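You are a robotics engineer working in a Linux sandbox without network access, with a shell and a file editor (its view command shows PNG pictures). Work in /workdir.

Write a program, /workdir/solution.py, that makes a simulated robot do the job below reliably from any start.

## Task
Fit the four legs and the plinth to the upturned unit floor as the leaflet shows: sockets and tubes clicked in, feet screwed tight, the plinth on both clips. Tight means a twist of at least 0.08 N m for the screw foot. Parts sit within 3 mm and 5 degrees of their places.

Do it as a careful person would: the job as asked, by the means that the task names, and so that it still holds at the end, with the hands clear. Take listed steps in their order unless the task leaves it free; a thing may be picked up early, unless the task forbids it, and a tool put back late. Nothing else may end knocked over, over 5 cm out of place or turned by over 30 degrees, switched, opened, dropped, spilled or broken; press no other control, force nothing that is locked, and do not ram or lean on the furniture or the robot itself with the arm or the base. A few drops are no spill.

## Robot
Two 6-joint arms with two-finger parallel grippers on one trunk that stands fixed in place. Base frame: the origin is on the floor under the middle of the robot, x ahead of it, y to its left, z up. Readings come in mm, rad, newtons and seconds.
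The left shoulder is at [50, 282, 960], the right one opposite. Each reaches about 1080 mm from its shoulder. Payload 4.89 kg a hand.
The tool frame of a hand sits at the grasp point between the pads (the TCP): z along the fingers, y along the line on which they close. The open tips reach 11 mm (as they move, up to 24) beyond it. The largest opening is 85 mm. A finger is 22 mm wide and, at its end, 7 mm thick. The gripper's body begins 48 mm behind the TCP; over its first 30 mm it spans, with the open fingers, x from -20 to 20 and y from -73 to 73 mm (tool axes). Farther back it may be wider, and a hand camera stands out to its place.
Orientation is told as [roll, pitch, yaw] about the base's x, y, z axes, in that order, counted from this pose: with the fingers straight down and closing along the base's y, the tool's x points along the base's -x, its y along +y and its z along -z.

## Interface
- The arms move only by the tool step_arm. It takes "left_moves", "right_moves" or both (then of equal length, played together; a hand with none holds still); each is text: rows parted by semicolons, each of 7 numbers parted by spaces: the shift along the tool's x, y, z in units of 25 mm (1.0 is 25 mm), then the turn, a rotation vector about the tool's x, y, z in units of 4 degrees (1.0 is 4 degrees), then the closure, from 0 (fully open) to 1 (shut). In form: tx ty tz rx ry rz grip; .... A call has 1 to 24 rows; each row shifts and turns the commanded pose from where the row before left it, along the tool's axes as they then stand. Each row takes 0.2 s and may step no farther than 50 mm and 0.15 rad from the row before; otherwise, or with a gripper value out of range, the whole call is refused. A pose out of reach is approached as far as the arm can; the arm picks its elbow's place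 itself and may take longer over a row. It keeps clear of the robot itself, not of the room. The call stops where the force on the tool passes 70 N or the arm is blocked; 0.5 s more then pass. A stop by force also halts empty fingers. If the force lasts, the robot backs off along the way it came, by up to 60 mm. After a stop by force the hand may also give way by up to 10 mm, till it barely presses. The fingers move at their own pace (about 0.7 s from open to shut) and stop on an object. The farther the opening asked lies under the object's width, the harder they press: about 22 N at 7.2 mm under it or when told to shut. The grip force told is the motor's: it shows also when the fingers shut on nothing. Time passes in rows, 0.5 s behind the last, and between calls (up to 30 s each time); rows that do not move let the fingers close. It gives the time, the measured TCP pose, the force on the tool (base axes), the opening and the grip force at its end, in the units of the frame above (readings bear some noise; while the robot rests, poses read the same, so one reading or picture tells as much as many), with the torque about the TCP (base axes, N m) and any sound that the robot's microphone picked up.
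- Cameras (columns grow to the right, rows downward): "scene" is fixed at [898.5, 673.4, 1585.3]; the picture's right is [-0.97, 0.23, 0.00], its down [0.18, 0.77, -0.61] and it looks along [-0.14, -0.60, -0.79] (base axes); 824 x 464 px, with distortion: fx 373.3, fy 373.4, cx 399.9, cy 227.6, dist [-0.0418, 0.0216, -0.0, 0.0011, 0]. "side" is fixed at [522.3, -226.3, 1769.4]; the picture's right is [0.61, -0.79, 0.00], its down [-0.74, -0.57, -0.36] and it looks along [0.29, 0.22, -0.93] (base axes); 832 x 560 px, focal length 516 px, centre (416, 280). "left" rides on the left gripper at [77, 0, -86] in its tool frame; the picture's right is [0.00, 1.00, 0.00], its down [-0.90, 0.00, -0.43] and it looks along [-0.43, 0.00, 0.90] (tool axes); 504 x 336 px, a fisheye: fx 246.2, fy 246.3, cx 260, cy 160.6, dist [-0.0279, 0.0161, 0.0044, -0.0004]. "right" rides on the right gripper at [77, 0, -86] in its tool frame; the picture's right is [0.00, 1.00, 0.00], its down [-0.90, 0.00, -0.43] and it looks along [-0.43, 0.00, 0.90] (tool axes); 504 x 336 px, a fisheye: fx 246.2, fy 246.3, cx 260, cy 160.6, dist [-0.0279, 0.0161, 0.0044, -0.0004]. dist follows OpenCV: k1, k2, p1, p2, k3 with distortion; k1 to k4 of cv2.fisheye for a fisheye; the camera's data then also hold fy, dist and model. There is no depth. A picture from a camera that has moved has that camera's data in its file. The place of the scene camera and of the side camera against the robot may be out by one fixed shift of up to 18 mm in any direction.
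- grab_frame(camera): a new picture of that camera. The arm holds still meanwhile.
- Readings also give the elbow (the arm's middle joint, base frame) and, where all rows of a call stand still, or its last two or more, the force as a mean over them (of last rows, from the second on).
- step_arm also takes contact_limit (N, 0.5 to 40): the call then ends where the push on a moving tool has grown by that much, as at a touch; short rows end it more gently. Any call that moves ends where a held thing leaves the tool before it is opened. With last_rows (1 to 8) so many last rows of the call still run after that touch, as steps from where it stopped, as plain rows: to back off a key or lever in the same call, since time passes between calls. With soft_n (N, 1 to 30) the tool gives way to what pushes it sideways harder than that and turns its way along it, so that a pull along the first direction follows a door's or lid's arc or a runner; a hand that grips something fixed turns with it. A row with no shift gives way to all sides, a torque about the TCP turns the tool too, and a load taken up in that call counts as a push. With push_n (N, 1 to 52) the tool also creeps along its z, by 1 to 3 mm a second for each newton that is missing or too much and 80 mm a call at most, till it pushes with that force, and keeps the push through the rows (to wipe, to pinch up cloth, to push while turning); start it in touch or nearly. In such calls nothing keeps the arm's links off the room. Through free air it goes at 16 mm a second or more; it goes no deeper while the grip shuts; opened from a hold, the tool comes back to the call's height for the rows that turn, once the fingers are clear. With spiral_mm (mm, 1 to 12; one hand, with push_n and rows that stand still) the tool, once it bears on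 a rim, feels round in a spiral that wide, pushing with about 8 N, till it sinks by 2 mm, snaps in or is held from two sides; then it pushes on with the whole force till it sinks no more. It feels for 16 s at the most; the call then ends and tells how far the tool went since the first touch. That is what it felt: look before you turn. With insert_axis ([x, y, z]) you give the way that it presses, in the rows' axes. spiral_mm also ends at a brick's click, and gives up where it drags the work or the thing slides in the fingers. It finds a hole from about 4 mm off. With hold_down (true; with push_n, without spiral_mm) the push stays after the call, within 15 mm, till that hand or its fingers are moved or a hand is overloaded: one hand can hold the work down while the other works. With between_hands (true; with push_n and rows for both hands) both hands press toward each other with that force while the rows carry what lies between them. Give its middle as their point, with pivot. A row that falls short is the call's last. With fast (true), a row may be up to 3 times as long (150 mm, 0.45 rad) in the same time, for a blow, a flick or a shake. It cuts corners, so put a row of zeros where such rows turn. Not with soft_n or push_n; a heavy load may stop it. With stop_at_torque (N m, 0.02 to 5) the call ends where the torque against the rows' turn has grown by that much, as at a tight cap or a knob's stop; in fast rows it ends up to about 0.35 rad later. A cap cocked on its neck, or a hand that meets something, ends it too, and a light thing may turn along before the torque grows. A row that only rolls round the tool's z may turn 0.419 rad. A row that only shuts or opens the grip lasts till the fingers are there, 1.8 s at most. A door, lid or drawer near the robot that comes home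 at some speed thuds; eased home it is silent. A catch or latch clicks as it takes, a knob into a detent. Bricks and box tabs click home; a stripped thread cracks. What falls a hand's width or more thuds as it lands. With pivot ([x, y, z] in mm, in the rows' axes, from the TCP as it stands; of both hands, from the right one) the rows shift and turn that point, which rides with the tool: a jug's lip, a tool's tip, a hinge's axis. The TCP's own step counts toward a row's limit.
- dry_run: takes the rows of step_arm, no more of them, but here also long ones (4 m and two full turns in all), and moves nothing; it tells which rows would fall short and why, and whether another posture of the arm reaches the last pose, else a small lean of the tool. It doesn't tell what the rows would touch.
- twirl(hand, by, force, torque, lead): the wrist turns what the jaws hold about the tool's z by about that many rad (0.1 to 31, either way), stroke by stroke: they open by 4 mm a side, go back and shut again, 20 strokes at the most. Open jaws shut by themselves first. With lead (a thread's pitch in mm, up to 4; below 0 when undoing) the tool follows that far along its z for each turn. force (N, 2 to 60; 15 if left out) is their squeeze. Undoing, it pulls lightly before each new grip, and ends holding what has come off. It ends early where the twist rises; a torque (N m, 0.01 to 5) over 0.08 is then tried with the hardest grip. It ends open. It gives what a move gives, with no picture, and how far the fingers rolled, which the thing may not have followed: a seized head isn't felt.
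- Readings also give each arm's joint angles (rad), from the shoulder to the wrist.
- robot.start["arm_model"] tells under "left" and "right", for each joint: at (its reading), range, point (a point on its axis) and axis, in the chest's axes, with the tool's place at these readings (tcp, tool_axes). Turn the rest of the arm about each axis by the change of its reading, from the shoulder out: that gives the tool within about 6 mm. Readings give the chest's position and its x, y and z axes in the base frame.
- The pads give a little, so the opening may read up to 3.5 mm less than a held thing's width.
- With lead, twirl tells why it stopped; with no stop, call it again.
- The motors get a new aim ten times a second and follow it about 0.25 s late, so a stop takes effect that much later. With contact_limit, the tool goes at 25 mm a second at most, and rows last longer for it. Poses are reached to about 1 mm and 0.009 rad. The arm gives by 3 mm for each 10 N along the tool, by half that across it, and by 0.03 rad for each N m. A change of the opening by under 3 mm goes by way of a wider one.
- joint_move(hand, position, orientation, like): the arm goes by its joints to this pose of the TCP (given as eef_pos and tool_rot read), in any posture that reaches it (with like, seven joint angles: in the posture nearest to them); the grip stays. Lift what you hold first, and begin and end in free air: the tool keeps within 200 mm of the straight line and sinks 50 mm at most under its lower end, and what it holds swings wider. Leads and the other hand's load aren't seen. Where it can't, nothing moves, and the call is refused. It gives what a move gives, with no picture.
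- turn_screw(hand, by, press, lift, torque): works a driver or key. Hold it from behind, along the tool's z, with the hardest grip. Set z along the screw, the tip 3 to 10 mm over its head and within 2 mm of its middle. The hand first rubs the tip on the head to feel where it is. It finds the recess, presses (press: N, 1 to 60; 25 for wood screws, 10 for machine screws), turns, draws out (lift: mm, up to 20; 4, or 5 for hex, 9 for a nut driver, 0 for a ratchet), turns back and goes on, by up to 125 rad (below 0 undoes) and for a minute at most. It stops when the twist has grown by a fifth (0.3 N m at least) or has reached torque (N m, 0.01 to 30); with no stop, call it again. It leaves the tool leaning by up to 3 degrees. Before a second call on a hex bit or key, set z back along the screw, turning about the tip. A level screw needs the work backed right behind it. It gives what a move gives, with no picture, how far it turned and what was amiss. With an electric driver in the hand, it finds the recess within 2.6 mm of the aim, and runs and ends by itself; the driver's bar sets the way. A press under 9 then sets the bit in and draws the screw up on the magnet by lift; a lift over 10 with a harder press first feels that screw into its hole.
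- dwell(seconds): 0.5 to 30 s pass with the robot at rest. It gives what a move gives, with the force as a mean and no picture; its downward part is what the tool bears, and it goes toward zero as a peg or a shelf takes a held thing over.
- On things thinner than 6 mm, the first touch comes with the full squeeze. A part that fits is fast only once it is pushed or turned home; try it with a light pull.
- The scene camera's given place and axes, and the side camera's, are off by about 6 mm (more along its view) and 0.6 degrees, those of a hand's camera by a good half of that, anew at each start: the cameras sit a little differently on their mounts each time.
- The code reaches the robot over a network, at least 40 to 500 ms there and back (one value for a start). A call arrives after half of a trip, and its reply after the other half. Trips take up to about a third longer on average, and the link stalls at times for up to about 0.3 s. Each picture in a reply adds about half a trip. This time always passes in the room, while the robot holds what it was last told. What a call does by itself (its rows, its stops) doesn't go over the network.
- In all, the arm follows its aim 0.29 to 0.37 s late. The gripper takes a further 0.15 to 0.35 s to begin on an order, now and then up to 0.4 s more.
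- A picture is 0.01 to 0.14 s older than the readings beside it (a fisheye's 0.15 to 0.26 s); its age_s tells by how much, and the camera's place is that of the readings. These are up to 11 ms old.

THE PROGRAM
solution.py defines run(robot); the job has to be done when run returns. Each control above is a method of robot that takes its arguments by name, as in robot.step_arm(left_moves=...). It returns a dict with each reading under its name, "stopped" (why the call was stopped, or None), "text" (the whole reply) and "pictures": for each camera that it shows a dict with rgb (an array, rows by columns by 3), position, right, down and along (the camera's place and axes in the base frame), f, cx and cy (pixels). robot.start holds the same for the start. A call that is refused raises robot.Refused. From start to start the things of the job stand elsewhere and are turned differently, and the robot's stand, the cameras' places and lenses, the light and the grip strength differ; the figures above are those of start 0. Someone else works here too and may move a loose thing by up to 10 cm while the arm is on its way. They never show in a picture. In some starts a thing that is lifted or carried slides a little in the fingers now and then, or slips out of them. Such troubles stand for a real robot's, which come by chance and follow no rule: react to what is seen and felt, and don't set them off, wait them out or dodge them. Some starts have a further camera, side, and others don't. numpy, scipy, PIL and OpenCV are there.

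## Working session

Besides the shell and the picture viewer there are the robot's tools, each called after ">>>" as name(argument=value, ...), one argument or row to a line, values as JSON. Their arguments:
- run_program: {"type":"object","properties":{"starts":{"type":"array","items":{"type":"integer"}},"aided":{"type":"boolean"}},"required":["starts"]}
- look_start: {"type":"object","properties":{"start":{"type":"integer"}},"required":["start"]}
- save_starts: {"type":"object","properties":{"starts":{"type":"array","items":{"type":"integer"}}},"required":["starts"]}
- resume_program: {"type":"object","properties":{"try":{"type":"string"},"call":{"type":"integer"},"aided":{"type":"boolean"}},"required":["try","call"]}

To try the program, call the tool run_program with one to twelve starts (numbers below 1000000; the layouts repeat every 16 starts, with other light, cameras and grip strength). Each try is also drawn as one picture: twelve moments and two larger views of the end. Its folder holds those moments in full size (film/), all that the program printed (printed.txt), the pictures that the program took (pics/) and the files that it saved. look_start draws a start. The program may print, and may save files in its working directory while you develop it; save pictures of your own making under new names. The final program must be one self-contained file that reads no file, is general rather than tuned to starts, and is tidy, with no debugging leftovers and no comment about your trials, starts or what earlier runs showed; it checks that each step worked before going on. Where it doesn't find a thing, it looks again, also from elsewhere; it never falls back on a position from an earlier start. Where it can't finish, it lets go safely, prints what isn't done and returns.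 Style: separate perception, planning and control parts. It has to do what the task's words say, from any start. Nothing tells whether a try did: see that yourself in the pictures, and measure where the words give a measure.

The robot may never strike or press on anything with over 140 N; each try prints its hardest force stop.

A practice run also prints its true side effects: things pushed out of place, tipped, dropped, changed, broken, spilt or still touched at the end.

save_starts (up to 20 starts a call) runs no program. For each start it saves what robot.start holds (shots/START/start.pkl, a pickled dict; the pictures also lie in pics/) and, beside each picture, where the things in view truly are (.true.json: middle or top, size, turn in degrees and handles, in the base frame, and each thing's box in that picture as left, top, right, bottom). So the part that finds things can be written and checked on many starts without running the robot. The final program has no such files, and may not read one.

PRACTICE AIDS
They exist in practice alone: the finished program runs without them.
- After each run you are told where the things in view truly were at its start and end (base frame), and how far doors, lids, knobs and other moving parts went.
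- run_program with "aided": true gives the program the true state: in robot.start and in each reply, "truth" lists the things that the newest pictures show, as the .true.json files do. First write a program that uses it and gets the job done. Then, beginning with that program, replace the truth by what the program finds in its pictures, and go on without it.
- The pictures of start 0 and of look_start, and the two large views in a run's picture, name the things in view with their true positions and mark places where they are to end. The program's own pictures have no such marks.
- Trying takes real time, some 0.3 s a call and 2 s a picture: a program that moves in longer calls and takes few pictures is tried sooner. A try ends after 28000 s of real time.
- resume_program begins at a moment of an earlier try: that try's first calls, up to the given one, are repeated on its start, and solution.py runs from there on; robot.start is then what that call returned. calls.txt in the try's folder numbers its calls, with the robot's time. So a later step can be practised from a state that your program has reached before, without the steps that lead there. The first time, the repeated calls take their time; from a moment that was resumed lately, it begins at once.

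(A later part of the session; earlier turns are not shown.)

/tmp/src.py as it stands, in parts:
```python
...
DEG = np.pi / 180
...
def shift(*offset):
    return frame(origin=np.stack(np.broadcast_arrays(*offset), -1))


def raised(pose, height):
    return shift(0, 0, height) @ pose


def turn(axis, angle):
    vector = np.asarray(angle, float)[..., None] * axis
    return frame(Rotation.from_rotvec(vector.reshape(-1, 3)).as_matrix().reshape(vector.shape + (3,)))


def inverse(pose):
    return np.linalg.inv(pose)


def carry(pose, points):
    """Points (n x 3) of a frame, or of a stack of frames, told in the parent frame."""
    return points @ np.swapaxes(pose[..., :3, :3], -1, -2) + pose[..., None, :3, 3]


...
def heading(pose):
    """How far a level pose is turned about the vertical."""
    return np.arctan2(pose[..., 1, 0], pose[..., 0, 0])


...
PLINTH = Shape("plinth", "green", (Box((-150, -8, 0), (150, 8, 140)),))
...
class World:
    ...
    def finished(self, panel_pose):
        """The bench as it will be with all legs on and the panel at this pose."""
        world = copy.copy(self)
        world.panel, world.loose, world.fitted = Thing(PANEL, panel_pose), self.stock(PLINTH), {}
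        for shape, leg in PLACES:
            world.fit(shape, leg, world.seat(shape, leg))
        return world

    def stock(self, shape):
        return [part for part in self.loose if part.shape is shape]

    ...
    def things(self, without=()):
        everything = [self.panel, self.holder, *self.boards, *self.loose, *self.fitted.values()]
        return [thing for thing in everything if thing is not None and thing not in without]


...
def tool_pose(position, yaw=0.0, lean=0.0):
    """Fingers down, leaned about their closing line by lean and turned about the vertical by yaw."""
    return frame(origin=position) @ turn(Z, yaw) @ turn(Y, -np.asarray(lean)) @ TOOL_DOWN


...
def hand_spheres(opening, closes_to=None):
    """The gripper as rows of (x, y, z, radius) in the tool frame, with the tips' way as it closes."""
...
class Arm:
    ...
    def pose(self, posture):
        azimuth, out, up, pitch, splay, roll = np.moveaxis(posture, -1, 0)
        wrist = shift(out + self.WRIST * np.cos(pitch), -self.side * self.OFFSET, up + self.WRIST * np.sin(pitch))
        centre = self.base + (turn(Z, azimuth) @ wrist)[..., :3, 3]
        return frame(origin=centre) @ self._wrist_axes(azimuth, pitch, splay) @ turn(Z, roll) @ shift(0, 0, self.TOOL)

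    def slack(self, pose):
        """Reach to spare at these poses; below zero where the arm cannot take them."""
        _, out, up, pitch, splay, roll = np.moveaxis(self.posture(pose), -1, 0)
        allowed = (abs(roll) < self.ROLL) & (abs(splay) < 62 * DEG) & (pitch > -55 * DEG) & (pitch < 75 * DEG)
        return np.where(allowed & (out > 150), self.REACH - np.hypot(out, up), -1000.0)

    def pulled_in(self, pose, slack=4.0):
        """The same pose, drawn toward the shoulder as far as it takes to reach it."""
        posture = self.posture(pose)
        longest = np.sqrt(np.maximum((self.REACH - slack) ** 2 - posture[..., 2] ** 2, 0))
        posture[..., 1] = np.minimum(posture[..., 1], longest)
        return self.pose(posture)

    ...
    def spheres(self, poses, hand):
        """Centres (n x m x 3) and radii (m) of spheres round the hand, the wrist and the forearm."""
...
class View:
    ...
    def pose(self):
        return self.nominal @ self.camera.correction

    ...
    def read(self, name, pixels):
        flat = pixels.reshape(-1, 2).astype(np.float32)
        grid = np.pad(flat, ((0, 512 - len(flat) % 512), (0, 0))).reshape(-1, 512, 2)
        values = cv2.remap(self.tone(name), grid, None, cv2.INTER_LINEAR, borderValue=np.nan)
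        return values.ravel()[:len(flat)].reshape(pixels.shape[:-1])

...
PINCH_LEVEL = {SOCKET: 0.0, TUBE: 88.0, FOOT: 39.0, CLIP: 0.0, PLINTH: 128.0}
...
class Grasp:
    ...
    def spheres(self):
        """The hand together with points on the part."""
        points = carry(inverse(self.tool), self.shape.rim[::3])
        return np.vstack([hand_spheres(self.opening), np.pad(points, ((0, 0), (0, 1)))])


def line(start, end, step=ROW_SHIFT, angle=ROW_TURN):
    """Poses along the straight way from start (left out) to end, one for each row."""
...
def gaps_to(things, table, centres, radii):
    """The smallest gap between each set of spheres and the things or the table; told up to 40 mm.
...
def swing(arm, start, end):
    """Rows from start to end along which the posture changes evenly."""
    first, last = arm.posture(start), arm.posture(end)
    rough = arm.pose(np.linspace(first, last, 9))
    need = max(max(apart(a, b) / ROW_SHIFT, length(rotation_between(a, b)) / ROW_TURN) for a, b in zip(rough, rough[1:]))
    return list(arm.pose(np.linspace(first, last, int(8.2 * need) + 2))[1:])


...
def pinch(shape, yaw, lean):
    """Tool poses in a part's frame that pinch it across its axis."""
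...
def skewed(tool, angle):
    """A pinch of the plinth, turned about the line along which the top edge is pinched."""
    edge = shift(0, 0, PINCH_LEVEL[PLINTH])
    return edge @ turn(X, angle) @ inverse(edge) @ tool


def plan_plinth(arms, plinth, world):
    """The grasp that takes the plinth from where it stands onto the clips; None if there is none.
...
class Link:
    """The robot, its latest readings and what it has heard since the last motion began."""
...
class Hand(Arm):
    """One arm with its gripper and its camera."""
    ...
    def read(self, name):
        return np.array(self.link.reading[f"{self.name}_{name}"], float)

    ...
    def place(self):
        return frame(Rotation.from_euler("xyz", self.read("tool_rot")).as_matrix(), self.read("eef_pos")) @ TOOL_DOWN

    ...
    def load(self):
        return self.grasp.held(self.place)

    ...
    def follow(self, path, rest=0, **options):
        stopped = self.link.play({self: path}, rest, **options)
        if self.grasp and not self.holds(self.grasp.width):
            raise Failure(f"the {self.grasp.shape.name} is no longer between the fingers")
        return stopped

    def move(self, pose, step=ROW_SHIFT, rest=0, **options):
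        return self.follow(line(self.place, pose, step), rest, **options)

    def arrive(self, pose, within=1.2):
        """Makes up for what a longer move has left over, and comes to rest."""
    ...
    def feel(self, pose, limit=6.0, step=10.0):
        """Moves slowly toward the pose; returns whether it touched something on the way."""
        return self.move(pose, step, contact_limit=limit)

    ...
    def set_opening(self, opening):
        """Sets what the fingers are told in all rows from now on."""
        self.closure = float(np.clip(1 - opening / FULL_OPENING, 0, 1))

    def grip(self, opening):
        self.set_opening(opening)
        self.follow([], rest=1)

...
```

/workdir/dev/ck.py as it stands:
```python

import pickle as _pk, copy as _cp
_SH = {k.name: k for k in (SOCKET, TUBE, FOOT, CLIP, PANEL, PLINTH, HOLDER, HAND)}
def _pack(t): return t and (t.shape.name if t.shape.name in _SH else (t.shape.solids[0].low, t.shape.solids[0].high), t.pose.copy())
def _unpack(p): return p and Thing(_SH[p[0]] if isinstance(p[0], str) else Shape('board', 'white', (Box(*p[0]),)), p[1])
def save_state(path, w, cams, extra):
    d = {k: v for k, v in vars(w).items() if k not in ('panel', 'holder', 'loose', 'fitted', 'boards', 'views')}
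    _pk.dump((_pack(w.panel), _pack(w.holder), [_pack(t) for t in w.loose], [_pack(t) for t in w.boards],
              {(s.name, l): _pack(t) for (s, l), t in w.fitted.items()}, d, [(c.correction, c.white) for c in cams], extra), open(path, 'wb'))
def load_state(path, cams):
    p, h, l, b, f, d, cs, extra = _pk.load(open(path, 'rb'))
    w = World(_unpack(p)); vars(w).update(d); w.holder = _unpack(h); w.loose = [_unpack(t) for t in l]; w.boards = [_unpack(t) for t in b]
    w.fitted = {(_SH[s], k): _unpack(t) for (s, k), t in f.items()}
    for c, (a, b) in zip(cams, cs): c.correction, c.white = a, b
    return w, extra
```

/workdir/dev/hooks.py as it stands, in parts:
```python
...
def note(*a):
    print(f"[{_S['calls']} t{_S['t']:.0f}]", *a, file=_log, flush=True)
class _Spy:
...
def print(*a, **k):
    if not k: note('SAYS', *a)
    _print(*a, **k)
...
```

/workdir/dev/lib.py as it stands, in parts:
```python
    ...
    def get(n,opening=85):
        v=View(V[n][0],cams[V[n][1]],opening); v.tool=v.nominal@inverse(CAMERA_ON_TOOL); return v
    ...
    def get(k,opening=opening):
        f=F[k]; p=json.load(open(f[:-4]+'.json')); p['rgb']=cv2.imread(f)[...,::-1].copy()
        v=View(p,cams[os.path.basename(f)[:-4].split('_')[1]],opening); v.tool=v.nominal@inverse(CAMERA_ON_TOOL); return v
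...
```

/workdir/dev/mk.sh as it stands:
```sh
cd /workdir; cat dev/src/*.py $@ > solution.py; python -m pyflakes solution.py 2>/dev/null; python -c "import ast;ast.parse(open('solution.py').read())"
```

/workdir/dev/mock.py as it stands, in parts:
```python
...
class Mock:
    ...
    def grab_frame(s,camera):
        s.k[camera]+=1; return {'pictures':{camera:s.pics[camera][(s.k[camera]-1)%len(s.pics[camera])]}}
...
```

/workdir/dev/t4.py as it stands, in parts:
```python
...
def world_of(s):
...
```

```bash
cd /workdir; cat dev/src/30_see.py | sed -n 340,670p
```

```text
    points = bench_grid(level, 10, BENCH)[:, :, 0]
    wood = ndimage.binary_opening(consensus(views, "wood", points) > 0.75, np.ones((3, 3)))
    labels, _ = ndimage.label(ndimage.binary_dilation(wood, iterations=5))
    top = wood & (labels == 1 + np.bincount(labels[wood])[1:].argmax())
    return ConvexHull(points[top][:, :2]).equations


def find_plinth(views, table):
    """The plinth standing on its long edge, its pockets toward its own -y, as a list of one or none."""
    points = bench_grid(table + 130, 5, BENCH)[:, :, 0]
    labels, count = ndimage.label(consensus(views, "green", points) > 0.7)
    if not count:
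        return []
    ridge = points[labels == 1 + np.bincount(labels.ravel())[1:].argmax()]
    along = np.linalg.svd(ridge - ridge.mean(0), full_matrices=False)[2][0]
    plinth = Thing(PLINTH, shift(*ridge.mean(0)[:2], table + 6) @ turn(Z, np.arctan2(along[1], along[0])))
    plinth.views = best_views(views, plinth, 10)
    moved, agreement = fit([plinth], plinth.views, [], (30, 30, 5, 0, 0, 0.2), (25, 15, 8, 4, 3))
    poses = moved @ plinth.pose @ turn(Z, [0, np.pi])
    pockets = np.array([[x, -16, POCKET_LEVEL + 11] for x in (-105, -95, -85, 85, 95, 105)])
    shade = [consensus(views, "black", carry(pose, pockets), [Thing(PLINTH, pose)]).mean() for pose in poses]
    plinth.pose = poses[np.argmax(shade)]
    return [plinth] if agreement > 0.5 else []


def find_holder(views, world):
    """The block with four holes in which some sockets come; None if there is none to be seen."""
    points = bench_grid(world.table + 18, 2.5, BENCH)[:, :, 0]
    shade = consensus(views, "black", points)
    spots = ndimage.uniform_filter(shade, 3) - ndimage.maximum_filter(shade, footprint=np.pad(np.zeros((13, 13)), 1, constant_values=1))
    holes = list(points[(spots > 0.3) & (spots == ndimage.maximum_filter(spots, 9))])
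    holes += [part.pose[:3, 3] for part in world.loose if part.shape is SOCKET and part.pose[2, 3] > world.table + 3]
    holes, pattern, best, most = np.reshape(holes, (-1, 3))[:, :2], np.pad(HOLDER.holes, ((0, 0), (0, 1))), None, 2
    for a, b in itertools.permutations(holes, 2):
        if abs(length(b - a) - 90) < 6:
            pose = shift(*(a + b) / 2, world.table + 18) @ turn(Z, np.arctan2(*(b - a)[::-1])) @ shift(0, 45, 0)
            matches = np.sum(cKDTree(holes).query(carry(pose, pattern)[:, :2])[0] < 7)
            if matches > most:
                best, most = pose, matches
    return None if best is None else Thing(HOLDER, best)


def textured_points(views):
    """Points in space that two views show with the same look."""
    sift, features, points = cv2.SIFT_create(contrastThreshold=0.03), [], [np.zeros((0, 3))]
    for view in views:
        marks, looks = sift.detectAndCompute(cv2.cvtColor(view.rgb, cv2.COLOR_RGB2GRAY), view.free)
        if len(marks) > 1:
            features.append((view.eye, view.rays(np.array([mark.pt for mark in marks])), unit(np.sqrt(looks))))
    for (eye_a, rays_a, looks_a), (eye_b, rays_b, looks_b) in itertools.combinations(features, 2):
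        on_line = abs(unit(np.cross(rays_a, eye_b - eye_a)) @ rays_b.T) < 0.005
        alike = looks_a @ looks_b.T * on_line
        match = alike.argmax(1)
        a, b = rays_a, rays_b[match]
        normal = np.cross(a, b)
        depth = np.sum(np.cross(eye_b - eye_a, b) * normal, 1) / (np.sum(normal ** 2, 1) + 1e-9)
        good = (alike.max(1) > 0.9) & (length(normal) > 0.2) & (depth > 100) & (depth < 900)
        points.append(eye_a + (a * depth[:, None])[good])
    return np.vstack(points)


def find_boards(views, world):
    """Printed boards that stand on the bench, such as the leaflet, as boxes to keep clear of."""
    points = textured_points(views)
    points = points[(points[:, 2] > world.table + 40) & (points[:, 2] < world.table + 360)]
    for thing in world.things():
        points = points[thing.distance(points) > 15]
    boards, random = [], np.random.default_rng(0)
    while len(points) > 40:
        tree = cKDTree(points)
        seeds = points[random.integers(len(points), size=600)]
        pairs = points[np.take_along_axis(tree.query(seeds, 40)[1], random.integers(10, 40, size=(600, 2)), 1)]
        normals = unit(np.cross(pairs[:, 0] - seeds, pairs[:, 1] - seeds))
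        offsets = points - seeds[:, None]
        near = (abs(np.sum(offsets * normals[:, None], -1)) < 5) & (length(offsets) < 300)
        sheet = near[np.argmax(near.sum(1) * (abs(normals[:, 2]) < 0.8) * (length(normals) > 0.5))]
        if sheet.sum() < 40:
            break
        for _ in range(3):
            middle = points[sheet].mean(0)
            normal = np.linalg.svd(points[sheet] - middle, full_matrices=False)[2][2]
            sheet = (abs((points - middle) @ normal) < 6) & (cKDTree(points[sheet]).query(points)[0] < 60)
        normal *= np.sign(normal[2])
        level = unit(np.cross(Z, normal))
        pose = frame(np.column_stack([level, np.cross(normal, level), normal]), middle)
        low, high = np.percentile(carry(inverse(pose), points[sheet]), (1, 99), axis=0)
        foot = (world.table - middle[2]) / max(pose[2, 1], 0.3)
        box = Box((low[0] - 35, foot, -150), (high[0] + 35, high[1] + 35, 3))
        boards.append(Thing(Shape("board", "white", (box,)), pose))
        points = points[(boards[-1].distance(points) > 20) & ~sheet]
    return boards


# How each part can come to rest: (tilt from upright, turns about its own axis).
RESTS = {
    SOCKET: ((0, (0,)), (27, (0,)), (103, (0,)), (180, (0,))),
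    TUBE: ((0, (0,)), (90, (0,))),
    FOOT: ((0, (0,)), (79, (0,)), (180, (0,))),
    CLIP: ((0, (0,)), (165, (90,)), (90, (-35, 35, 145, 215))),
}
STANDING = 45 * DEG             # a part tilted farther has fallen over
VOXEL = 5.0


@cache
def resting_poses(shape):
    """Ways for a part to rest on level ground, its middle over the origin: (pose, tilt, stencil)."""
    ways = []
    for tilt, rolls in RESTS[shape]:
        headings = np.arange(0, 360, 24) if tilt % 180 or shape is CLIP else [0]
        for yaw, roll in itertools.product(headings, rolls):
            pose = turn(Z, yaw * DEG) @ turn(Y, tilt * DEG) @ turn(Z, roll * DEG) @ shift(*-shape.middle)
            pose[2, 3] -= carry(pose, shape.rim)[:, 2].min()
            ways.append((pose, tilt * DEG, stencil(Thing(shape, pose))))
    return ways


def stencil(thing):
    """Some voxels inside a thing and some close around it."""
    high = np.minimum(abs(carry(thing.pose, thing.shape.rim)).max(0) / VOXEL + 3, (16, 16, 30)).astype(int)
    cells = lattice(np.arange(-high[0], high[0] + 1), np.arange(-high[1], high[1] + 1), np.arange(high[2]))
    depth = thing.distance((cells + 0.5 * Z) * VOXEL)
    sheltered = np.flip(np.maximum.accumulate(np.flip(depth < 0, 2), 2), 2)
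    random = np.random.default_rng(0)
    groups = cells[depth < (0 if thing.shape is CLIP else -2)], cells[(depth > 5) & (depth < 12) & ~sheltered]
    return [random.permutation(group)[:70] for group in groups]


def propose(shapes, views, world, window, screens, fallen):
    """Guesses (score, thing, tilt) where the views agree on a part's colour, best first."""
    points = bench_grid(world.table + VOXEL * (np.arange(36) + 0.5), VOXEL, np.array(window) + (-80, 80))
    tone, volume = shapes[0].tone, np.zeros(points.shape[:-1], np.float32)
    seeds = consensus(views, tone, points[:, :, [2, 6]], screens).max(-1) > 0.7
    seeds &= inside(world.table_outline, points[:, :, 0]) > -40
    for known in (*world.loose, *world.fitted.values()):
        seeds &= known.distance(points[:, :, 4]) > 4
    inner = (slice(16, -16),) * 2
    seeds = ndimage.binary_opening(seeds, np.ones((2, 2)) if tone == "dark" else np.ones((1, 1)))
    near = ndimage.binary_dilation(seeds, iterations=4)
    volume[near] = consensus(views, tone, points[near], screens)
    spots = np.argwhere(ndimage.binary_dilation(seeds, iterations=3)[inner]) + 16
    starts, strides = np.ravel_multi_index((*spots.T, 0), volume.shape), np.array(volume.strides) // 4
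    over_board = np.max([board.distance(points[tuple(spots.T)][:, 2]) < 5 for board in (world.panel, world.holder) if board], 0)
    guesses = []
    for shape in shapes:
        for pose, tilt, voxels in resting_poses(shape):
            if tilt > STANDING and not fallen:
                continue
            body, margin = (cells @ strides for cells in voxels)
            for level in (0, 1, 4) if shape is SOCKET and tilt == 0 else (0, 4):
                cells = (starts + level)[:, None]
                score = volume.ravel()[cells + body].mean(1) - 0.7 * volume.ravel()[cells + margin].mean(1)
                score = np.where(over_board | (level < 4), score, 0)
                while len(score) and score.max() > 0.42:
                    spot = spots[score.argmax()]
                    place = shift(*points[spot[0], spot[1], 0, :2], world.table + level * VOXEL) @ pose
                    guesses.append((score.max(), Thing(shape, place), tilt))
                    score[length(spots - spot) < 7] = 0
    return sorted(guesses, key=lambda guess: -guess[0])


def likeness(part, views, others):
    """How well the colours within a part's outline suit it, from 0 to 1."""
    core = carry(part.pose, part.shape.rim[::3] * (0.8, 0.8, 0.8) + 0.2 * part.shape.middle)
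    if part.shape is CLIP:
        core = carry(part.pose, np.vstack([circle(21, 7, 8)[0], [[0, 30, 5], [0, 35.5, 14]]]))
    screens = [other for other in others if other.shape.tone != part.shape.tone]
    values = np.array([view.sample(part.shape.tone, core, screens) for view in views])
    fill = np.nansum(values) / max(np.isfinite(values).sum(), 1)
    facing = [view for view in views if unit(view.eye - part.middle) @ part.pose[:3, 2] > 0.6]
    if part.shape in (SOCKET, FOOT) and facing:
        top = median([view.sample("r", carry(part.pose, circle(9, 42, 5)[0])) for view in facing], None)
        fill *= 0.5 if top is not None and (top > 0.28) != (part.shape is FOOT) else 1
    return fill


def settle(part, views, others, spans=(9, 5, 3, 2)):
    """Fits a loose part to the views; returns how well it suits them, from 0 to 1."""
    upright = abs(part.pose[2, 2]) > 0.999
    spread = (10, 10, 3, 0.03, 0.03, 0.4) if upright else (10, 10, 3, 0.3, 0.3, 0.3)
    moved, agreement = fit([part], views, others, spread, spans)
    part.pose = moved @ part.pose
    return agreement * likeness(part, views, others)


def is_supported(part, world):
    """Whether a part's lowest point is on the table, on a board or down a hole of one."""
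    lowest = carry(part.pose, part.shape.rim)[:, 2].min() - world.table
    levels = (1, 6, 19) if part.shape is SOCKET else (1, 19)
    return min(abs(lowest - level) for level in levels) < 4.5


def find_parts(shapes, views, world, window, fallen=False):
    """Parts of these shapes (all of one tone) within the window that the world does not yet know."""
    screens = world.stock(PLINTH) + world.boards
    guesses, found = propose(shapes, views, world, window, screens, fallen), []
    while guesses:
        centre = guesses[0][1].middle
        rivals = {}
        for score, part, tilt in guesses:
            if length((part.middle - centre)[:2]) < 22 and score > guesses[0][0] - 0.2:
                rivals.setdefault((part.shape, tilt), []).append(part)
        others, chosen = world.things() + found, best_views(views, guesses[0][1], 7)
        others = [other for other in others if other.distance(centre[None])[0] < 200]
        trials = [trial for group in rivals.values() for trial in group[:3]]
        rough = np.array([settle(part, chosen[:5], others, (9, 6, 4)) for part in trials])
        trials = [trials[index] for index in np.argsort(-rough)[:4] if rough[index] > max(rough.max() - 0.2, 0.25)]
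        for part in trials:
            merit = settle(part, chosen, others, (6, 3, 2)) - 0.08 * (slant(part.pose) > STANDING)
            part.views, part.merit = chosen, merit * is_supported(part, world)
        part = max(trials, key=lambda part: part.merit, default=None)
        if part and part.merit > 0.4 and all(other.distance(part.middle[None])[0] > 2 for other in others):
            found.append(part)
            guesses = [guess for guess in guesses if part.distance(guess[1].middle[None])[0] > 14]
        guesses = [guess for guess in guesses if length((guess[1].middle - centre)[:2]) >= 22]
    return sorted(found, key=lambda part: -part.merit)


# ---- second looks

def around(place, reach):
    return tuple((middle - reach, middle + reach) for middle in place[:2])


def share_in_view(thing, view, others):
    screens = [other for other in others if not other.shape.holes]
    return np.isfinite(view.sample("r", carry(thing.pose, thing.shape.rim[::5]), screens)).mean()


def follow_part(part, view, world):
    """Refines a loose part's place with a new view; False if the view doesn't have it there.

    Where its edges are lost against a dark ground, it is enough that its colour fills its outline.
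    """
    others = world.things([part])
    if share_in_view(part, view, others) < 0.3:
        return True
    moved, agreement = fit([part], [view], others, (6, 6, 0, 0, 0, 0.2), (7, 4, 3, 2))
    now = Thing(part.shape, moved @ part.pose)
    if length(now.middle - part.middle) > 8 or likeness(now, [view], others) < 0.5:
        return False
    if agreement < 0.4:
        return agreement > 0.15 and likeness(part, [view], others) > 0.75
    if length(now.middle - part.middle) > 3:
        part.pose, part.views = now.pose, []
    part.views = [view] + part.views[:7]
    tilt = 0.1 if slant(part.pose) > 5 * DEG and len(part.views) > 1 else 0
    part.pose = fit([part], part.views, others, (3, 3, 1, tilt, tilt, 0.1), (3, 2))[0] @ part.pose
    return True


def gone_parts(view, world, place, reach):
    """The loose parts near a place that this view ought to show but doesn't."""
    near = [part for part in world.loose if length((part.middle - place)[:2]) < reach]
    return [part for part in near if share_in_view(part, view, world.things([part])) > 0.7
            and likeness(part, [view], world.things([part])) < 0.3]


def follow_panel(views, world, screens=()):
    """Corrects the place of the panel and of what is on it; False if the views don't have it near there.

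    A single view is less exact than the several that it was found from, so it only tells of a clear shift.
    """
    others = world.things([world.panel]) + list(screens)
    moved, agreement = fit([world.panel], views, others, (4, 4, 0, 0, 0, 0.02), (8, 5, 3, 2))
    holes = carry(world.panel.pose, np.pad(PANEL.holes, ((0, 0), (0, 1))))
    if agreement > 0.5 and length(carry(moved, holes) - holes).max() > (2.5 if len(views) < 3 else 0.7):
        world.move_panel(moved)
    return agreement > 0.5


def seek_panel(views, world):
    """Finds the panel again after it has been shifted and turned a little; False if that fails."""
    pose = world.panel.pose
    points = bench_grid(pose[2, 3], 5, around(pose[:3, 3], 340))[:, :, 0]
    bright, cells = np.float32(consensus(views, "white", points) > 0.6), 5 * lattice(*[np.arange(-43, 44)] * 2, [0])[:, :, 0]
    guesses = []
    for yaw in heading(pose) + np.arange(-45, 46, 3) * DEG:
        gap = Thing(PANEL, turn(Z, yaw)).distance(cells - 9 * Z)
        score = cv2.matchTemplate(bright, np.float32((gap < 0) - 2.0 * (gap > 0) * (gap < 15)), cv2.TM_CCORR)
        spot = np.add(np.unravel_index(score.argmax(), score.shape), 43)
        guesses.append((score.max(), shift(*points[tuple(spot)]) @ turn(Z, yaw)))
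    world.move_panel(max(guesses, key=lambda guess: guess[0])[1] @ inverse(pose))
    if follow_panel(views, world) and follow_panel(views, world):
        return True
    world.move_panel(pose @ inverse(world.panel.pose))
    return False


def find_on_leg(shape, leg, views, world):
    """A part of this shape as the views show it on the leg, at or a little above its seat; None if they don't."""
    seat = world.seated(shape, leg)
    others = world.things([world.fitted.get((shape, leg))])
    part = Thing(shape, raised(seat, 5 * (shape is FOOT)), views)
    if shape is CLIP:
        part.pose, agreement = find_tongue(part, views, others)
    else:
        moved, agreement = fit([part], views, others, (1.5, 1.5, 4, 0.01, 0.01, 0), (9, 6, 4, 3))
        part.pose = moved @ part.pose
    part.merit = agreement * likeness(part, views, others)
    return part if part.merit > 0.35 else None


def follow_held(part, tool, view, others):
    """A held part's pose, corrected where the view shows that it has clearly slid between the pads."""
    moved, agreement = fit([part], [view], others, (0.8, 0.1, 0.8, 0.001, 0.015, 0.001), (7, 4, 3, 2), tool)
    ends = carry(part.pose, np.outer((0, 2), part.shape.middle))
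    slide = length((carry(moved, ends) - ends) * (1, 1, 0.5)).max()
    return moved @ part.pose if agreement > 0.4 and slide > 3 else part.pose


def follow_plinth(plinth, views, others, pivot=None):
    """The pose of the plinth near the legs once it is fitted to the views; None if they don't have it there."""
    spread = (5, 5, 5, 0.02, 0.02, 0.03) if pivot is None else (5, 0.3, 5, 0.002, 0.05, 0.002)
    moved, agreement = fit([plinth], views, others, spread, (12, 8, 4, 3, 2), pivot)
    return moved @ plinth.pose if agreement > 0.4 else None


def find_tongue(clip, views, others):
    """The pose of a clip on its leg, whichever way it faces, and the share of its outline that agrees."""
    poses = clip.pose @ turn(Z, np.arange(0, 360, 6) * DEG)
    tongue = lattice((-8, 0, 8), (35.5,), (6, 14, 22)).reshape(-1, 3)
    turned = Thing(CLIP, poses[consensus(views, "orange", carry(poses, tongue), others).mean(1).argmax()])
    moved, agreement = fit([turned], views, others, (0.5, 0.5, 1, 0, 0, 0.2), (6, 4, 3, 2))
    return moved @ turned.pose, agreement
```

View /workdir/shots/9/pics/000_side.png

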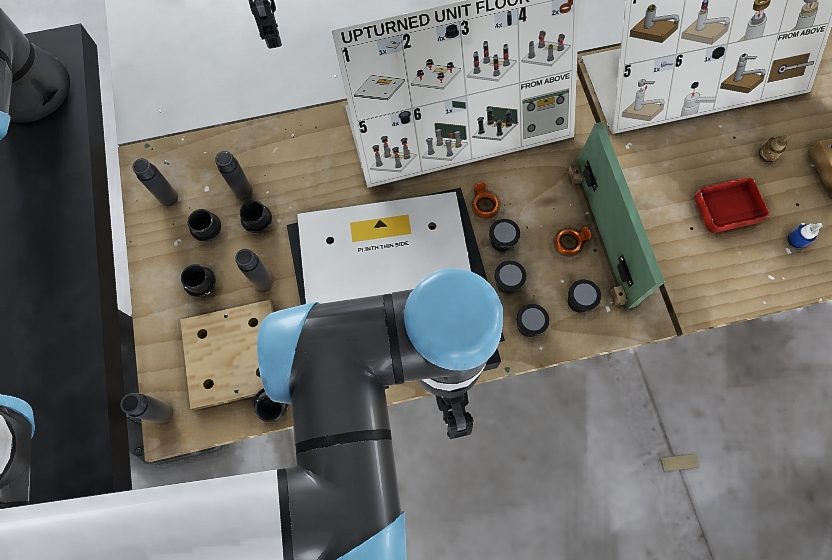

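```bash
cd /workdir; cat > /tmp/a.py <<'E'
exec(open('/workdir/dev/t4.py').read().split("if __name__")[0])
np.set_printoptions(precision=2,suppress=True,linewidth=200)
for s in (0,1,2,3,4,6,7,8,9,10,13,14):
    w,arms=world_of(s); P=w.stock(PLINTH)[0].pose
    g=plan_plinth(arms,w.stock(PLINTH)[0],w.finished(w.panel.pose))
    print(s,'plinth',P[:3,3],heading(P)/DEG,'panel',w.panel.pose[:3,3],heading(w.panel.pose)/DEG,[ (a.base, carry(inverse(P),a.base[None])[0]) for a in arms][1], g and (g.hand.name,round(g.cost,1),round(g.skew/DEG),round(float(g.hand.slack(P@g.tool)))))
w,arms=world_of(9); P=w.stock(PLINTH)[0].pose
for t in [w.panel,w.holder]+w.boards: 
    r=carry(inverse(P)@t.pose,t.shape.rim); print(t.shape.name,r.min(0),r.max(0))
print([carry(inverse(P),a.base[None])[0] for a in arms])
print(w.table_outline)
E
python /tmp/a.py; python - <<'E'
import json
for t in json.load(open('/workdir/shots/9/pics/000_side.true.json')): print({k:t[k] for k in t if k in('name','centre','size','yaw','top')})
E
```

```text
0 plinth [ 809.15 -355.01  726.33] 179.9511067319563 panel [834.52  84.51 739.7 ] -97.4231014744832 (array([  59.9, -419.8,  960. ]), array([749.19,  65.43, 233.67])) None
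1 plinth [ 709.85 -404.69  724.91] 179.9436689788115 panel [709.66   0.22 739.32] -89.99989992222298 (array([  60.1, -420. ,  959.9]), array([649.74,  15.95, 234.99])) ('right', np.float64(0.8), 0, 315)
2 plinth [ 809.89 -355.22  725.11] 179.9275041413334 panel [823.05  24.04 739.41] -89.80040494879196 (array([  60.1, -419.9,  959.9]), array([749.71,  65.62, 234.79])) None
3 plinth [ 710.06 -454.64  725.49] -179.9656751132622 panel [713.85 -28.69 739.39] -87.95388328074085 (array([  60. , -419.8,  960.1]), array([650.04, -35.23, 234.61])) ('right', np.float64(0.8), 0, 314)
4 plinth [ 810.53 -255.79  725.14] 179.89124963249077 panel [816.34 152.01 738.57] -88.98801518723367 (array([  60. , -420. ,  959.9]), array([750.22, 165.63, 234.76])) None
6 plinth [ 810.55 -404.49  725.59] 179.97659022930128 panel [810.17   0.18 739.31] -90.01407742474771 (array([  59.9, -420. ,  959.8]), array([750.64,  15.81, 234.21])) ('right', np.float64(3.9), 0, 327)
7 plinth [ 759.   -404.33  725.13] 179.92634087955076 panel [759.19   0.31 739.21] -90.06514066287212 (array([  59.9, -420.1,  960.1]), array([699.08,  16.67, 234.97])) ('right', np.float64(1.8), 0, 333)
8 plinth [ 809.22 -453.79  726.07] 179.97080688315458 panel [817.32 -27.79 739.77] -84.25265422559839 (array([  60.3, -420. ,  960. ]), array([748.94, -33.4 , 233.93])) None
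9 plinth [1055.12  -90.65  724.79] -90.04701557564628 panel [644.28 -74.06 739.55] -4.615823264934631 (array([  60.17, -420.08,  959.8 ]), array([ 330.24, -994.69,  235.01])) ('right', np.float64(-3.0), 36, 14)
10 plinth [ 810.07 -354.66  725.48] 179.98848957433208 panel [809.97  50.39 739.17] -89.96234357261889 (array([  60.2, -420. ,  959.8]), array([749.86,  65.49, 234.32])) None
13 plinth [ 760.24 -304.17  725.02] 179.97180154197827 panel [759.78 100.71 739.12] -89.98961612408354 (array([  60. , -420. ,  959.9]), array([700.19, 116.18, 234.88])) ('right', np.float64(3.1), 0, 356)
14 plinth [ 759.43 -404.94  724.94] -179.99011120291055 panel [724.48  17.41 739.2 ] -177.55052768738827 (array([  59.8, -419.9,  960.1]), array([699.63,  14.84, 235.16])) ('right', np.float64(0.6), 0, 209)
panel [-162.77 -571.13   -3.25] [ 130.26 -250.58   14.75]
holder [  -5.14 -780.13   -4.75] [ 144.99 -630.01   13.25]
board [-489.77 -443.35  -79.25] [-185.96  -28.87  268.29]
[array([-509.76, -995.71,  235.01]), array([ 330.24, -994.69,  235.01])]
[[   -1.       0.     190.  ]
 [    0.       1.    -300.  ]
 [    1.      -0.05 -1063.58]
 [    0.45    -0.89  -720.01]
 [    1.      -0.   -1070.  ]
 [    0.4      0.92  -525.17]
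 [   -0.96    -0.26   135.94]
 [   -0.45    -0.89  -161.  ]
 [    0.14    -0.99  -432.75]
 [   -0.      -1.    -300.  ]]
{}
{}
```

```bash
cd /workdir; python - <<'E'
import json
d=json.load(open('/workdir/shots/9/pics/000_side.true.json'))
print(type(d), list(d)[:5])
for t in (d if isinstance(d,list) else d.get('things') or d.get('truth') or []): print({k:t[k] for k in t if k!='box'})
E
cat > /tmp/a.py <<'E'
exec(open('/workdir/dev/t4.py').read().split("if __name__")[0])
np.set_printoptions(precision=1,suppress=True,linewidth=200)
w,arms=world_of(9); pl=w.stock(PLINTH)[0]; P=pl.pose; w=w.finished(w.panel.pose)
hand=hand_spheres(0.5)
for arm,end in zip(arms,(-1,1)):
  for level in (125,):
    print(arm.name,level)
    for toe in (0,10,20,30):
        row=[]
        for pitch in (30,40,50,55,60,65,70):
            # tool points along +y of plinth
            T=P@shift(end*157,4,level)@tool_pose((0,0,0),np.pi/2+end*toe*DEG,pitch*DEG)@shift(0,0,-20)
            c,r=arm.spheres(T[None],hand)
            g=gaps_to(w.things([pl]),w.table,c,r)[0]; g2=gaps_to([pl],w.table,c,r)[0]
            row.append(f'{pitch}:{float(arm.slack(T)):.0f}/{g:.0f}/{g2:.0f}')
        print(' toe',toe,*row, T[:3,2])
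E
python /tmp/a.py; ls runs/023_start9 runs/023_start9/pics | head -60
```

```text
<class 'dict'> ['time_s', 'things']
{'name': 'unit floor panel', 'centre': [645.0, -73.0, 731.0], 'size': [300.0, 270.0, 18.0], 'yaw': -5.0, 'tilt': 0, 'foot_top_z': [722.0, 740.0]}
{'name': 'plinth clip', 'centre': [855.0, 23.0, 735.0], 'size': [46.0, 60.0, 30.0], 'yaw': 3.0, 'tilt': 0, 'foot_top_z': [720.0, 750.0]}
{'name': 'plinth clip', 'centre': [992.0, -92.0, 735.0], 'size': [46.0, 60.0, 30.0], 'yaw': -79.0, 'tilt': 0, 'foot_top_z': [720.0, 750.0]}
{'name': 'sage plinth', 'centre': [1051.0, -90.0, 796.0], 'size': [300.0, 24.0, 140.0], 'yaw': -90.0, 'tilt': 0, 'foot_top_z': [726.0, 866.0]}
{'name': 'leg socket', 'centre': [310.0, -15.0, 741.0], 'size': [58.0, 58.0, 42.0], 'yaw': 177.0, 'tilt': 0, 'foot_top_z': [720.0, 762.0]}
{'name': 'leg socket', 'centre': [404.0, -263.0, 741.0], 'size': [58.0, 58.0, 42.0], 'yaw': 11.0, 'tilt': 28, 'foot_top_z': [707.0, 776.0]}
{'name': 'leg socket', 'centre': [334.0, 90.0, 741.0], 'size': [58.0, 58.0, 42.0], 'yaw': 177.0, 'tilt': 0, 'foot_top_z': [720.0, 762.0]}
{'name': 'leg socket', 'centre': [429.0, 85.0, 741.0], 'size': [58.0, 58.0, 42.0], 'yaw': 0.0, 'tilt': 0, 'foot_top_z': [720.0, 762.0]}
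{'name': 'leg tube', 'centre': [420.0, -36.0, 782.0], 'size': [37.0, 37.0, 125.0], 'yaw': -10.0, 'tilt': 0, 'foot_top_z': [720.0, 845.0]}
{'name': 'leg tube', 'centre': [269.0, 173.0, 782.0], 'size': [37.0, 37.0, 125.0], 'yaw': 19.0, 'tilt': 0, 'foot_top_z': [720.0, 845.0]}
{'name': 'leg tube', 'centre': [218.0, -232.0, 782.0], 'size': [37.0, 37.0, 125.0], 'yaw': 15.0, 'tilt': 0, 'foot_top_z': [720.0, 845.0]}
{'name': 'leg tube', 'centre': [410.0, 155.0, 782.0], 'size': [37.0, 37.0, 125.0], 'yaw': 25.0, 'tilt': 0, 'foot_top_z': [720.0, 845.0]}
{'name': 'screw foot', 'centre': [870.0, -227.0, 741.0], 'size': [56.0, 56.0, 42.0], 'yaw': 121.0, 'tilt': 0, 'foot_top_z': [720.0, 762.0]}
{'name': 'screw foot', 'centre': [970.0, -205.0, 741.0], 'size': [56.0, 56.0, 42.0], 'yaw': -52.0, 'tilt': 0, 'foot_top_z': [720.0, 762.0]}
{'name': 'screw foot', 'centre': [854.0, -141.0, 741.0], 'size': [56.0, 56.0, 42.0], 'yaw': -5.0, 'tilt': 0, 'foot_top_z': [720.0, 762.0]}
{'name': 'screw foot', 'centre': [867.0, -60.0, 741.0], 'size': [56.0, 56.0, 42.0], 'yaw': -14.0, 'tilt': 0, 'foot_top_z': [720.0, 762.0]}
left 125
 toe 0 30:-29/-23/-0 40:-2/-49/-0 50:16/-52/-0 55:21/-58/-0 60:24/-68/-0 65:23/-76/-0 70:20/-86/-0 [ 0.9 -0.  -0.3]
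 toe 10 30:-24/-20/-1 40:6/-49/-0 50:26/-74/-1 55:32/-87/-1 60:35/-99/-1 65:35/-111/-1 70:33/-123/-1 [ 0.9 -0.2 -0.3]
 toe 20 30:-21/-15/-1 40:9/-47/-2 50:30/-82/-2 55:36/-100/-2 60:39/-119/-2 65:40/-116/-2 70:37/-108/-1 [ 0.9 -0.3 -0.3]
 toe 30 30:-23/-7/-3 40:7/-41/-3 50:28/-76/-3 55:34/-93/-3 60:37/-109/-2 65:37/-122/-2 70:34/-107/-2 [ 0.8 -0.5 -0.3]
right 125
 toe 0 30:23/40/-0 40:53/40/-0 50:73/40/-0 55:79/32/-0 60:82/30/-0 65:82/34/-0 70:79/37/-0 [ 0.9 -0.  -0.3]
 toe 10 30:26/40/-1 40:56/40/-0 50:77/40/-1 55:83/40/-1 60:86/40/-1 65:87/40/-1 70:84/40/-1 [ 0.9  0.2 -0.3]
 toe 20 30:24/40/-1 40:55/40/-2 50:75/40/-2 55:81/40/-2 60:84/40/-2 65:84/40/-2 70:81/40/-1 [ 0.9  0.3 -0.3]
 toe 30 30:19/40/-3 40:48/40/-3 50:68/40/-3 55:74/40/-3 60:76/40/-2 65:75/40/-2 70:71/40/-2 [ 0.8  0.5 -0.3]
runs/023_start9:
calls.txt
film
film.png
log.txt
pics
printed.txt
solution.py

runs/023_start9/pics:
000_left.json
000_left.png
000_right.json
000_right.png
000_scene.json
000_scene.png
000_side.json
000_side.png
003_left.json
003_left.png
004_right.json
004_right.png
007_left.json
007_left.png
008_right.json
008_right.png
011_left.json
011_left.png
012_right.json
012_right.png
014_left.json
014_left.png
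015_right.json
015_right.png
018_left.json
018_left.png
019_right.json
019_right.png
021_left.json
021_left.png
022_right.json
022_right.png
025_left.json
025_left.png
026_right.json
026_right.png
031_left.json
031_left.png
035_left.json
035_left.png
038_left.json
038_left.png
043_right.json
043_right.png
046_right.json
046_right.png
048_right.json
048_right.png
052_right.json
052_right.png
```

```bash
cd /workdir; cat > dev/x5.py <<'E'

def run(robot):
  try:
    robot=_Spy(robot); link=Link(robot); h=Hand('right',link)
    def truth():
        return [t for t in robot.grab_frame(camera='scene')['truth'] if t['name'][-6:]=='plinth'][0]
    def T(tag,look=True):
        q=truth() if look else None
        note(tag,q and (q['centre'],q['yaw'],q['tilt']),h.place[:3,3].round(1),h.opening,h.read('grip_force'),h.read('wrist_force'),h.read('moment'))
    P=shift(1055,-90,726)@turn(Z,-np.pi/2)
    def poses(depth,tilt,rise,lean,skews):
        tool=shift(0,0,depth)@pinch(PLINTH,yaw,lean*DEG)
        edge=shift(0,0,PINCH_LEVEL[PLINTH]+depth)
        return P@shift(0,0,rise)@turn(X,tilt*DEG)@edge@turn(X,skews*DEG)@inverse(edge)@tool
    best=max((float(h.slack(P@skewed(pinch(PLINTH,y,l*DEG),33*DEG))),y,l) for y in (0,np.pi) for l in range(-32,33,4)); note(best)
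    yaw,lean=best[1:]
    S=np.arange(0,45,.5)
    def at(depth,tilt,rise):
        p=poses(depth,tilt,rise,lean,S); i=np.argmax(h.slack(p)>1.5); return p[i],S[i]
    first=True
    for depth,tilt in ((0,0),(8,0),(8,3.5),(0,3.5),(13,3.5)):
        g,s=at(depth,0,0); h.set_opening(52); up=h.pulled_in(raised(g,45))
        if first: h.follow(swing(h,h.place,h.pulled_in(raised(g,120)))); first=False
        h.move(up,15); h.arrive(up); h.feel(g); h.arrive(g); h.grip(4); h.follow([],rest=3); T(f'== depth {depth} tilt {tilt} skew {s}')
        if tilt:
            g,s=at(depth,tilt,0); h.follow(line(h.place,g,1.5,0.02),rest=3); T(f' tipped {s}')
        for rise in (2,4,7,10):
            h.follow(line(h.place,at(depth,tilt,rise)[0],1),rest=3); T(f'  rise {rise}',rise>3)
        q=truth(); h.follow(line(h.place,raised(h.place,796-q['centre'][2]),1),rest=1)
        if tilt: h.follow(line(h.place,at(depth,0,h.place[2,3]-g[2,3])[0],1.5,0.02))
        h.grip(52); h.rise(45)
  except Exception: note(_tb.format_exc())
E
bash dev/mk.sh dev/ck.py dev/hooks.py dev/x5.py
```

```text
(no output)
```

>>> run_program(
  starts=[9],
  aided=true,
)

```text
start 9: the program ran to its end; ended at 55 s after 32 calls; force stops 0; side effects: ul plinth is still touched; picture: runs/024_start9/film.png
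truly, at the start (base frame, mm): unit floor panel middle [645.0, -73.0, 731.0], turned -5.0 degrees; plinth clip middle [855.0, 23.0, 735.0], turned 3.0 degrees; plinth clip middle [992.0, -92.0, 735.0], turned -79.0 degrees; sage plinth middle [1051.0, -90.0, 796.0], turned -90.0 degrees; leg socket middle [310.0, -15.0, 741.0], turned 177.0 degrees; leg socket middle [404.0, -263.0, 741.0], turned 11.0 degrees; leg socket middle [334.0, 90.0, 741.0], turned 177.0 degrees; leg socket middle [429.0, 85.0, 741.0], turned 0.0 degrees; leg tube middle [420.0, -36.0, 782.0], turned -10.0 degrees; leg tube middle [269.0, 173.0, 782.0], turned 19.0 degrees; leg tube middle [218.0, -232.0, 782.0], turned 15.0 degrees; leg tube middle [410.0, 155.0, 782.0], turned 25.0 degrees; screw foot middle [870.0, -227.0, 741.0], turned 121.0 degrees; screw foot middle [970.0, -205.0, 741.0], turned -52.0 degrees; screw foot middle [854.0, -141.0, 741.0], turned -5.0 degrees; screw foot middle [867.0, -60.0, 741.0], turned -14.0 degrees
truly, at the end (base frame, mm): unit floor panel middle [645.0, -73.0, 731.0], turned -5.0 degrees; plinth clip middle [855.0, 23.0, 735.0], turned 3.0 degrees; plinth clip middle [992.0, -92.0, 735.0], turned -79.0 degrees; sage plinth middle [1054.0, -89.0, 796.0], turned -90.0 degrees; leg socket middle [310.0, -15.0, 741.0], turned 177.0 degrees; leg socket middle [404.0, -263.0, 741.0], turned 11.0 degrees; leg socket middle [334.0, 90.0, 741.0], turned 177.0 degrees; leg socket middle [429.0, 85.0, 741.0], turned 0.0 degrees; leg tube middle [420.0, -36.0, 782.0], turned -10.0 degrees; leg tube middle [269.0, 173.0, 782.0], turned 19.0 degrees; leg tube middle [218.0, -232.0, 782.0], turned 15.0 degrees; leg tube middle [410.0, 155.0, 782.0],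 turned 25.0 degrees; screw foot middle [870.0, -227.0, 741.0], turned 121.0 degrees; screw foot middle [970.0, -205.0, 741.0], turned -52.0 degrees; screw foot middle [854.0, -141.0, 741.0], turned -5.0 degrees; screw foot middle [867.0, -60.0, 741.0], turned -14.0 degrees
```

```bash
cd /workdir; cat runs/024_start9/log.txt
```

```text
[0 t0] (7.1466071528196835, 3.141592653589793, 24)
[8 t15] == depth 0 tilt 0 skew 31.0 ([1051.0, -90.0, 796.0], -90.0, 0) [1046.9  -95.   864.2] 28.6 34.4 [-5.1  0.3  2.2] [ 0.02  0.77 -0.06]
[9 t18]   rise 2 None [1048.8  -95.3  864.4] 28.6 34.4 [-11.5  -2.9   2.1] [ 0.06  1.21 -0.19]
[11 t20]   rise 4 ([1053.0, -89.0, 796.0], -90.0, 1) [1050.2  -94.9  864.9] 29.6 34.5 [-10.   -3.6   0.4] [-0.04  1.15 -0.26]
[13 t23]   rise 7 ([1053.0, -89.0, 797.0], -90.0, 1) [1050.2  -94.4  865.3] 29.3 34.9 [-9.1 -1.8 -5.7] [-0.06  1.05 -0.21]
[15 t26]   rise 10 ([1054.0, -88.0, 798.0], -90.0, 2) [1050.1  -93.4  871.3] 26.6 34.8 [-6.7 -0.1 -7.2] [ 0.03  0.87 -0.18]
[18 t32]   ! None | None | REACH
[26 t43] == depth 8 tilt 0 skew 31.0 ([1052.0, -89.0, 796.0], -90.0, 1) [1047.4  -94.2  871.2] 25.1 34.8 [-5.6 -0.1  1.1] [ 0.06  0.59 -0.08]
[27 t46]   rise 2 None [1048.8  -94.3  871.4] 25.1 34.9 [-6.2  1.1 -0.7] [ 0.11  0.86 -0.22]
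[29 t48]   rise 4 ([1054.0, -89.0, 796.0], -90.0, 2) [1049.8  -94.   871.5] 25.9 35.2 [-5.7  2.  -5. ] [ 0.13  0.81 -0.31]
[31 t52]   rise 7 ([1054.0, -89.0, 799.0], -90.0, 2) [1049.6  -95.2  874.7] 25.9 35.4 [-4.8  0.3 -7. ] [ 0.13  0.81 -0.58]
[32 t55]   ! stopped in row 9 (right hand): the held thing left the tool; the commanded pose is now the | None 
[32 t55] Traceback (most recent call last):
  File "solution.py", line 2428, in run
    h.follow(line(h.place,at(depth,tilt,rise)[0],1),rest=3); T(f'  rise {rise}',rise>3)
    ~~~~~~~~^^^^^^^^^^^^^^^^^^^^^^^^^^^^^^^^^^^^^^^^^^^^^^^
  File "solution.py", line 1653, in follow
    stopped = self.link.play({self: path}, rest, **options)
  File "solution.py", line 1612, in play
    raise Failure("the part slipped out of the fingers")
<run_path>.Failure: the part slipped out of the fingers
```

```bash
cd /workdir; python - <<'E'
s=open('dev/x5.py').read()
a=s.index("    for depth,tilt in"); b=s.index("  except Exception")
s=s[:a]+'''    for depth,tilt in ((6,4),(12,4),(6,5),(0,4.5),(12,5)):
        g,s=at(depth,0,0); h.set_opening(52); up=h.pulled_in(raised(g,45))
        if first: h.follow(swing(h,h.place,h.pulled_in(raised(g,120)))); first=False
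        h.move(up,15); h.arrive(up); h.feel(g); h.arrive(g); h.grip(4); h.follow([],rest=3); T(f'== depth {depth} tilt {tilt} skew {s}')
        try:
            g,s=at(depth,tilt,0); h.follow(line(h.place,g,1.5,0.02),rest=3); T(f' tipped {s} {g[:3,3]}')
            for rise in (8,14):
                h.follow(line(h.place,at(depth,tilt,rise)[0],1),rest=3); T(f'  rise {rise}')
        except Failure: T('  failed')
        q=truth()
        try:
            h.follow(line(h.place,raised(h.place,796-q['centre'][2]),1),rest=1)
            h.follow(line(h.place,at(depth,1,h.place[2,3]-g[2,3])[0],1.5,0.02))
        except Failure: T('  failed back')
        h.grip(52); h.rise(45)
'''+s[b:]
open('dev/x5.py','w').write(s)
E
bash dev/mk.sh dev/ck.py dev/hooks.py dev/x5.py
```

```text
(no output)
```

>>> run_program(
  starts=[9],
  aided=true,
)

```text
start 9: the program ran to its end; ended at 154 s after 91 calls; force stops 0; side effects: none; picture: runs/025_start9/film.png
truly, at the start (base frame, mm): unit floor panel middle [645.0, -73.0, 731.0], turned -5.0 degrees; plinth clip middle [855.0, 23.0, 735.0], turned 3.0 degrees; plinth clip middle [992.0, -92.0, 735.0], turned -79.0 degrees; sage plinth middle [1051.0, -90.0, 796.0], turned -90.0 degrees; leg socket middle [310.0, -15.0, 741.0], turned 177.0 degrees; leg socket middle [404.0, -263.0, 741.0], turned 11.0 degrees; leg socket middle [334.0, 90.0, 741.0], turned 177.0 degrees; leg socket middle [429.0, 85.0, 741.0], turned 0.0 degrees; leg tube middle [420.0, -36.0, 782.0], turned -10.0 degrees; leg tube middle [269.0, 173.0, 782.0], turned 19.0 degrees; leg tube middle [218.0, -232.0, 782.0], turned 15.0 degrees; leg tube middle [410.0, 155.0, 782.0], turned 25.0 degrees; screw foot middle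 [870.0, -227.0, 741.0], turned 121.0 degrees; screw foot middle [970.0, -205.0, 741.0], turned -52.0 degrees; screw foot middle [854.0, -141.0, 741.0], turned -5.0 degrees; screw foot middle [867.0, -60.0, 741.0], turned -14.0 degrees
truly, at the end (base frame, mm): unit floor panel middle [645.0, -73.0, 731.0], turned -5.0 degrees; plinth clip middle [855.0, 23.0, 735.0], turned 3.0 degrees; plinth clip middle [992.0, -92.0, 735.0], turned -79.0 degrees; sage plinth middle [1051.0, -95.0, 796.0], turned -90.0 degrees; leg socket middle [310.0, -15.0, 741.0], turned 177.0 degrees; leg socket middle [404.0, -263.0, 741.0], turned 11.0 degrees; leg socket middle [334.0, 90.0, 741.0], turned 177.0 degrees; leg socket middle [429.0, 85.0, 741.0], turned 0.0 degrees; leg tube middle [420.0, -36.0, 782.0], turned -10.0 degrees; leg tube middle [269.0, 173.0, 782.0], turned 19.0 degrees; leg tube middle [218.0, -232.0, 782.0], turned 15.0 degrees; leg tube middle [410.0, 155.0, 782.0], turned 25.0 degrees; screw foot middle [870.0, -227.0, 741.0], turned 121.0 degrees; screw foot middle [970.0, -205.0, 741.0], turned -52.0 degrees; screw foot middle [854.0, -141.0, 741.0], turned -5.0 degrees; screw foot middle [867.0, -60.0, 741.0], turned -14.0 degrees
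```

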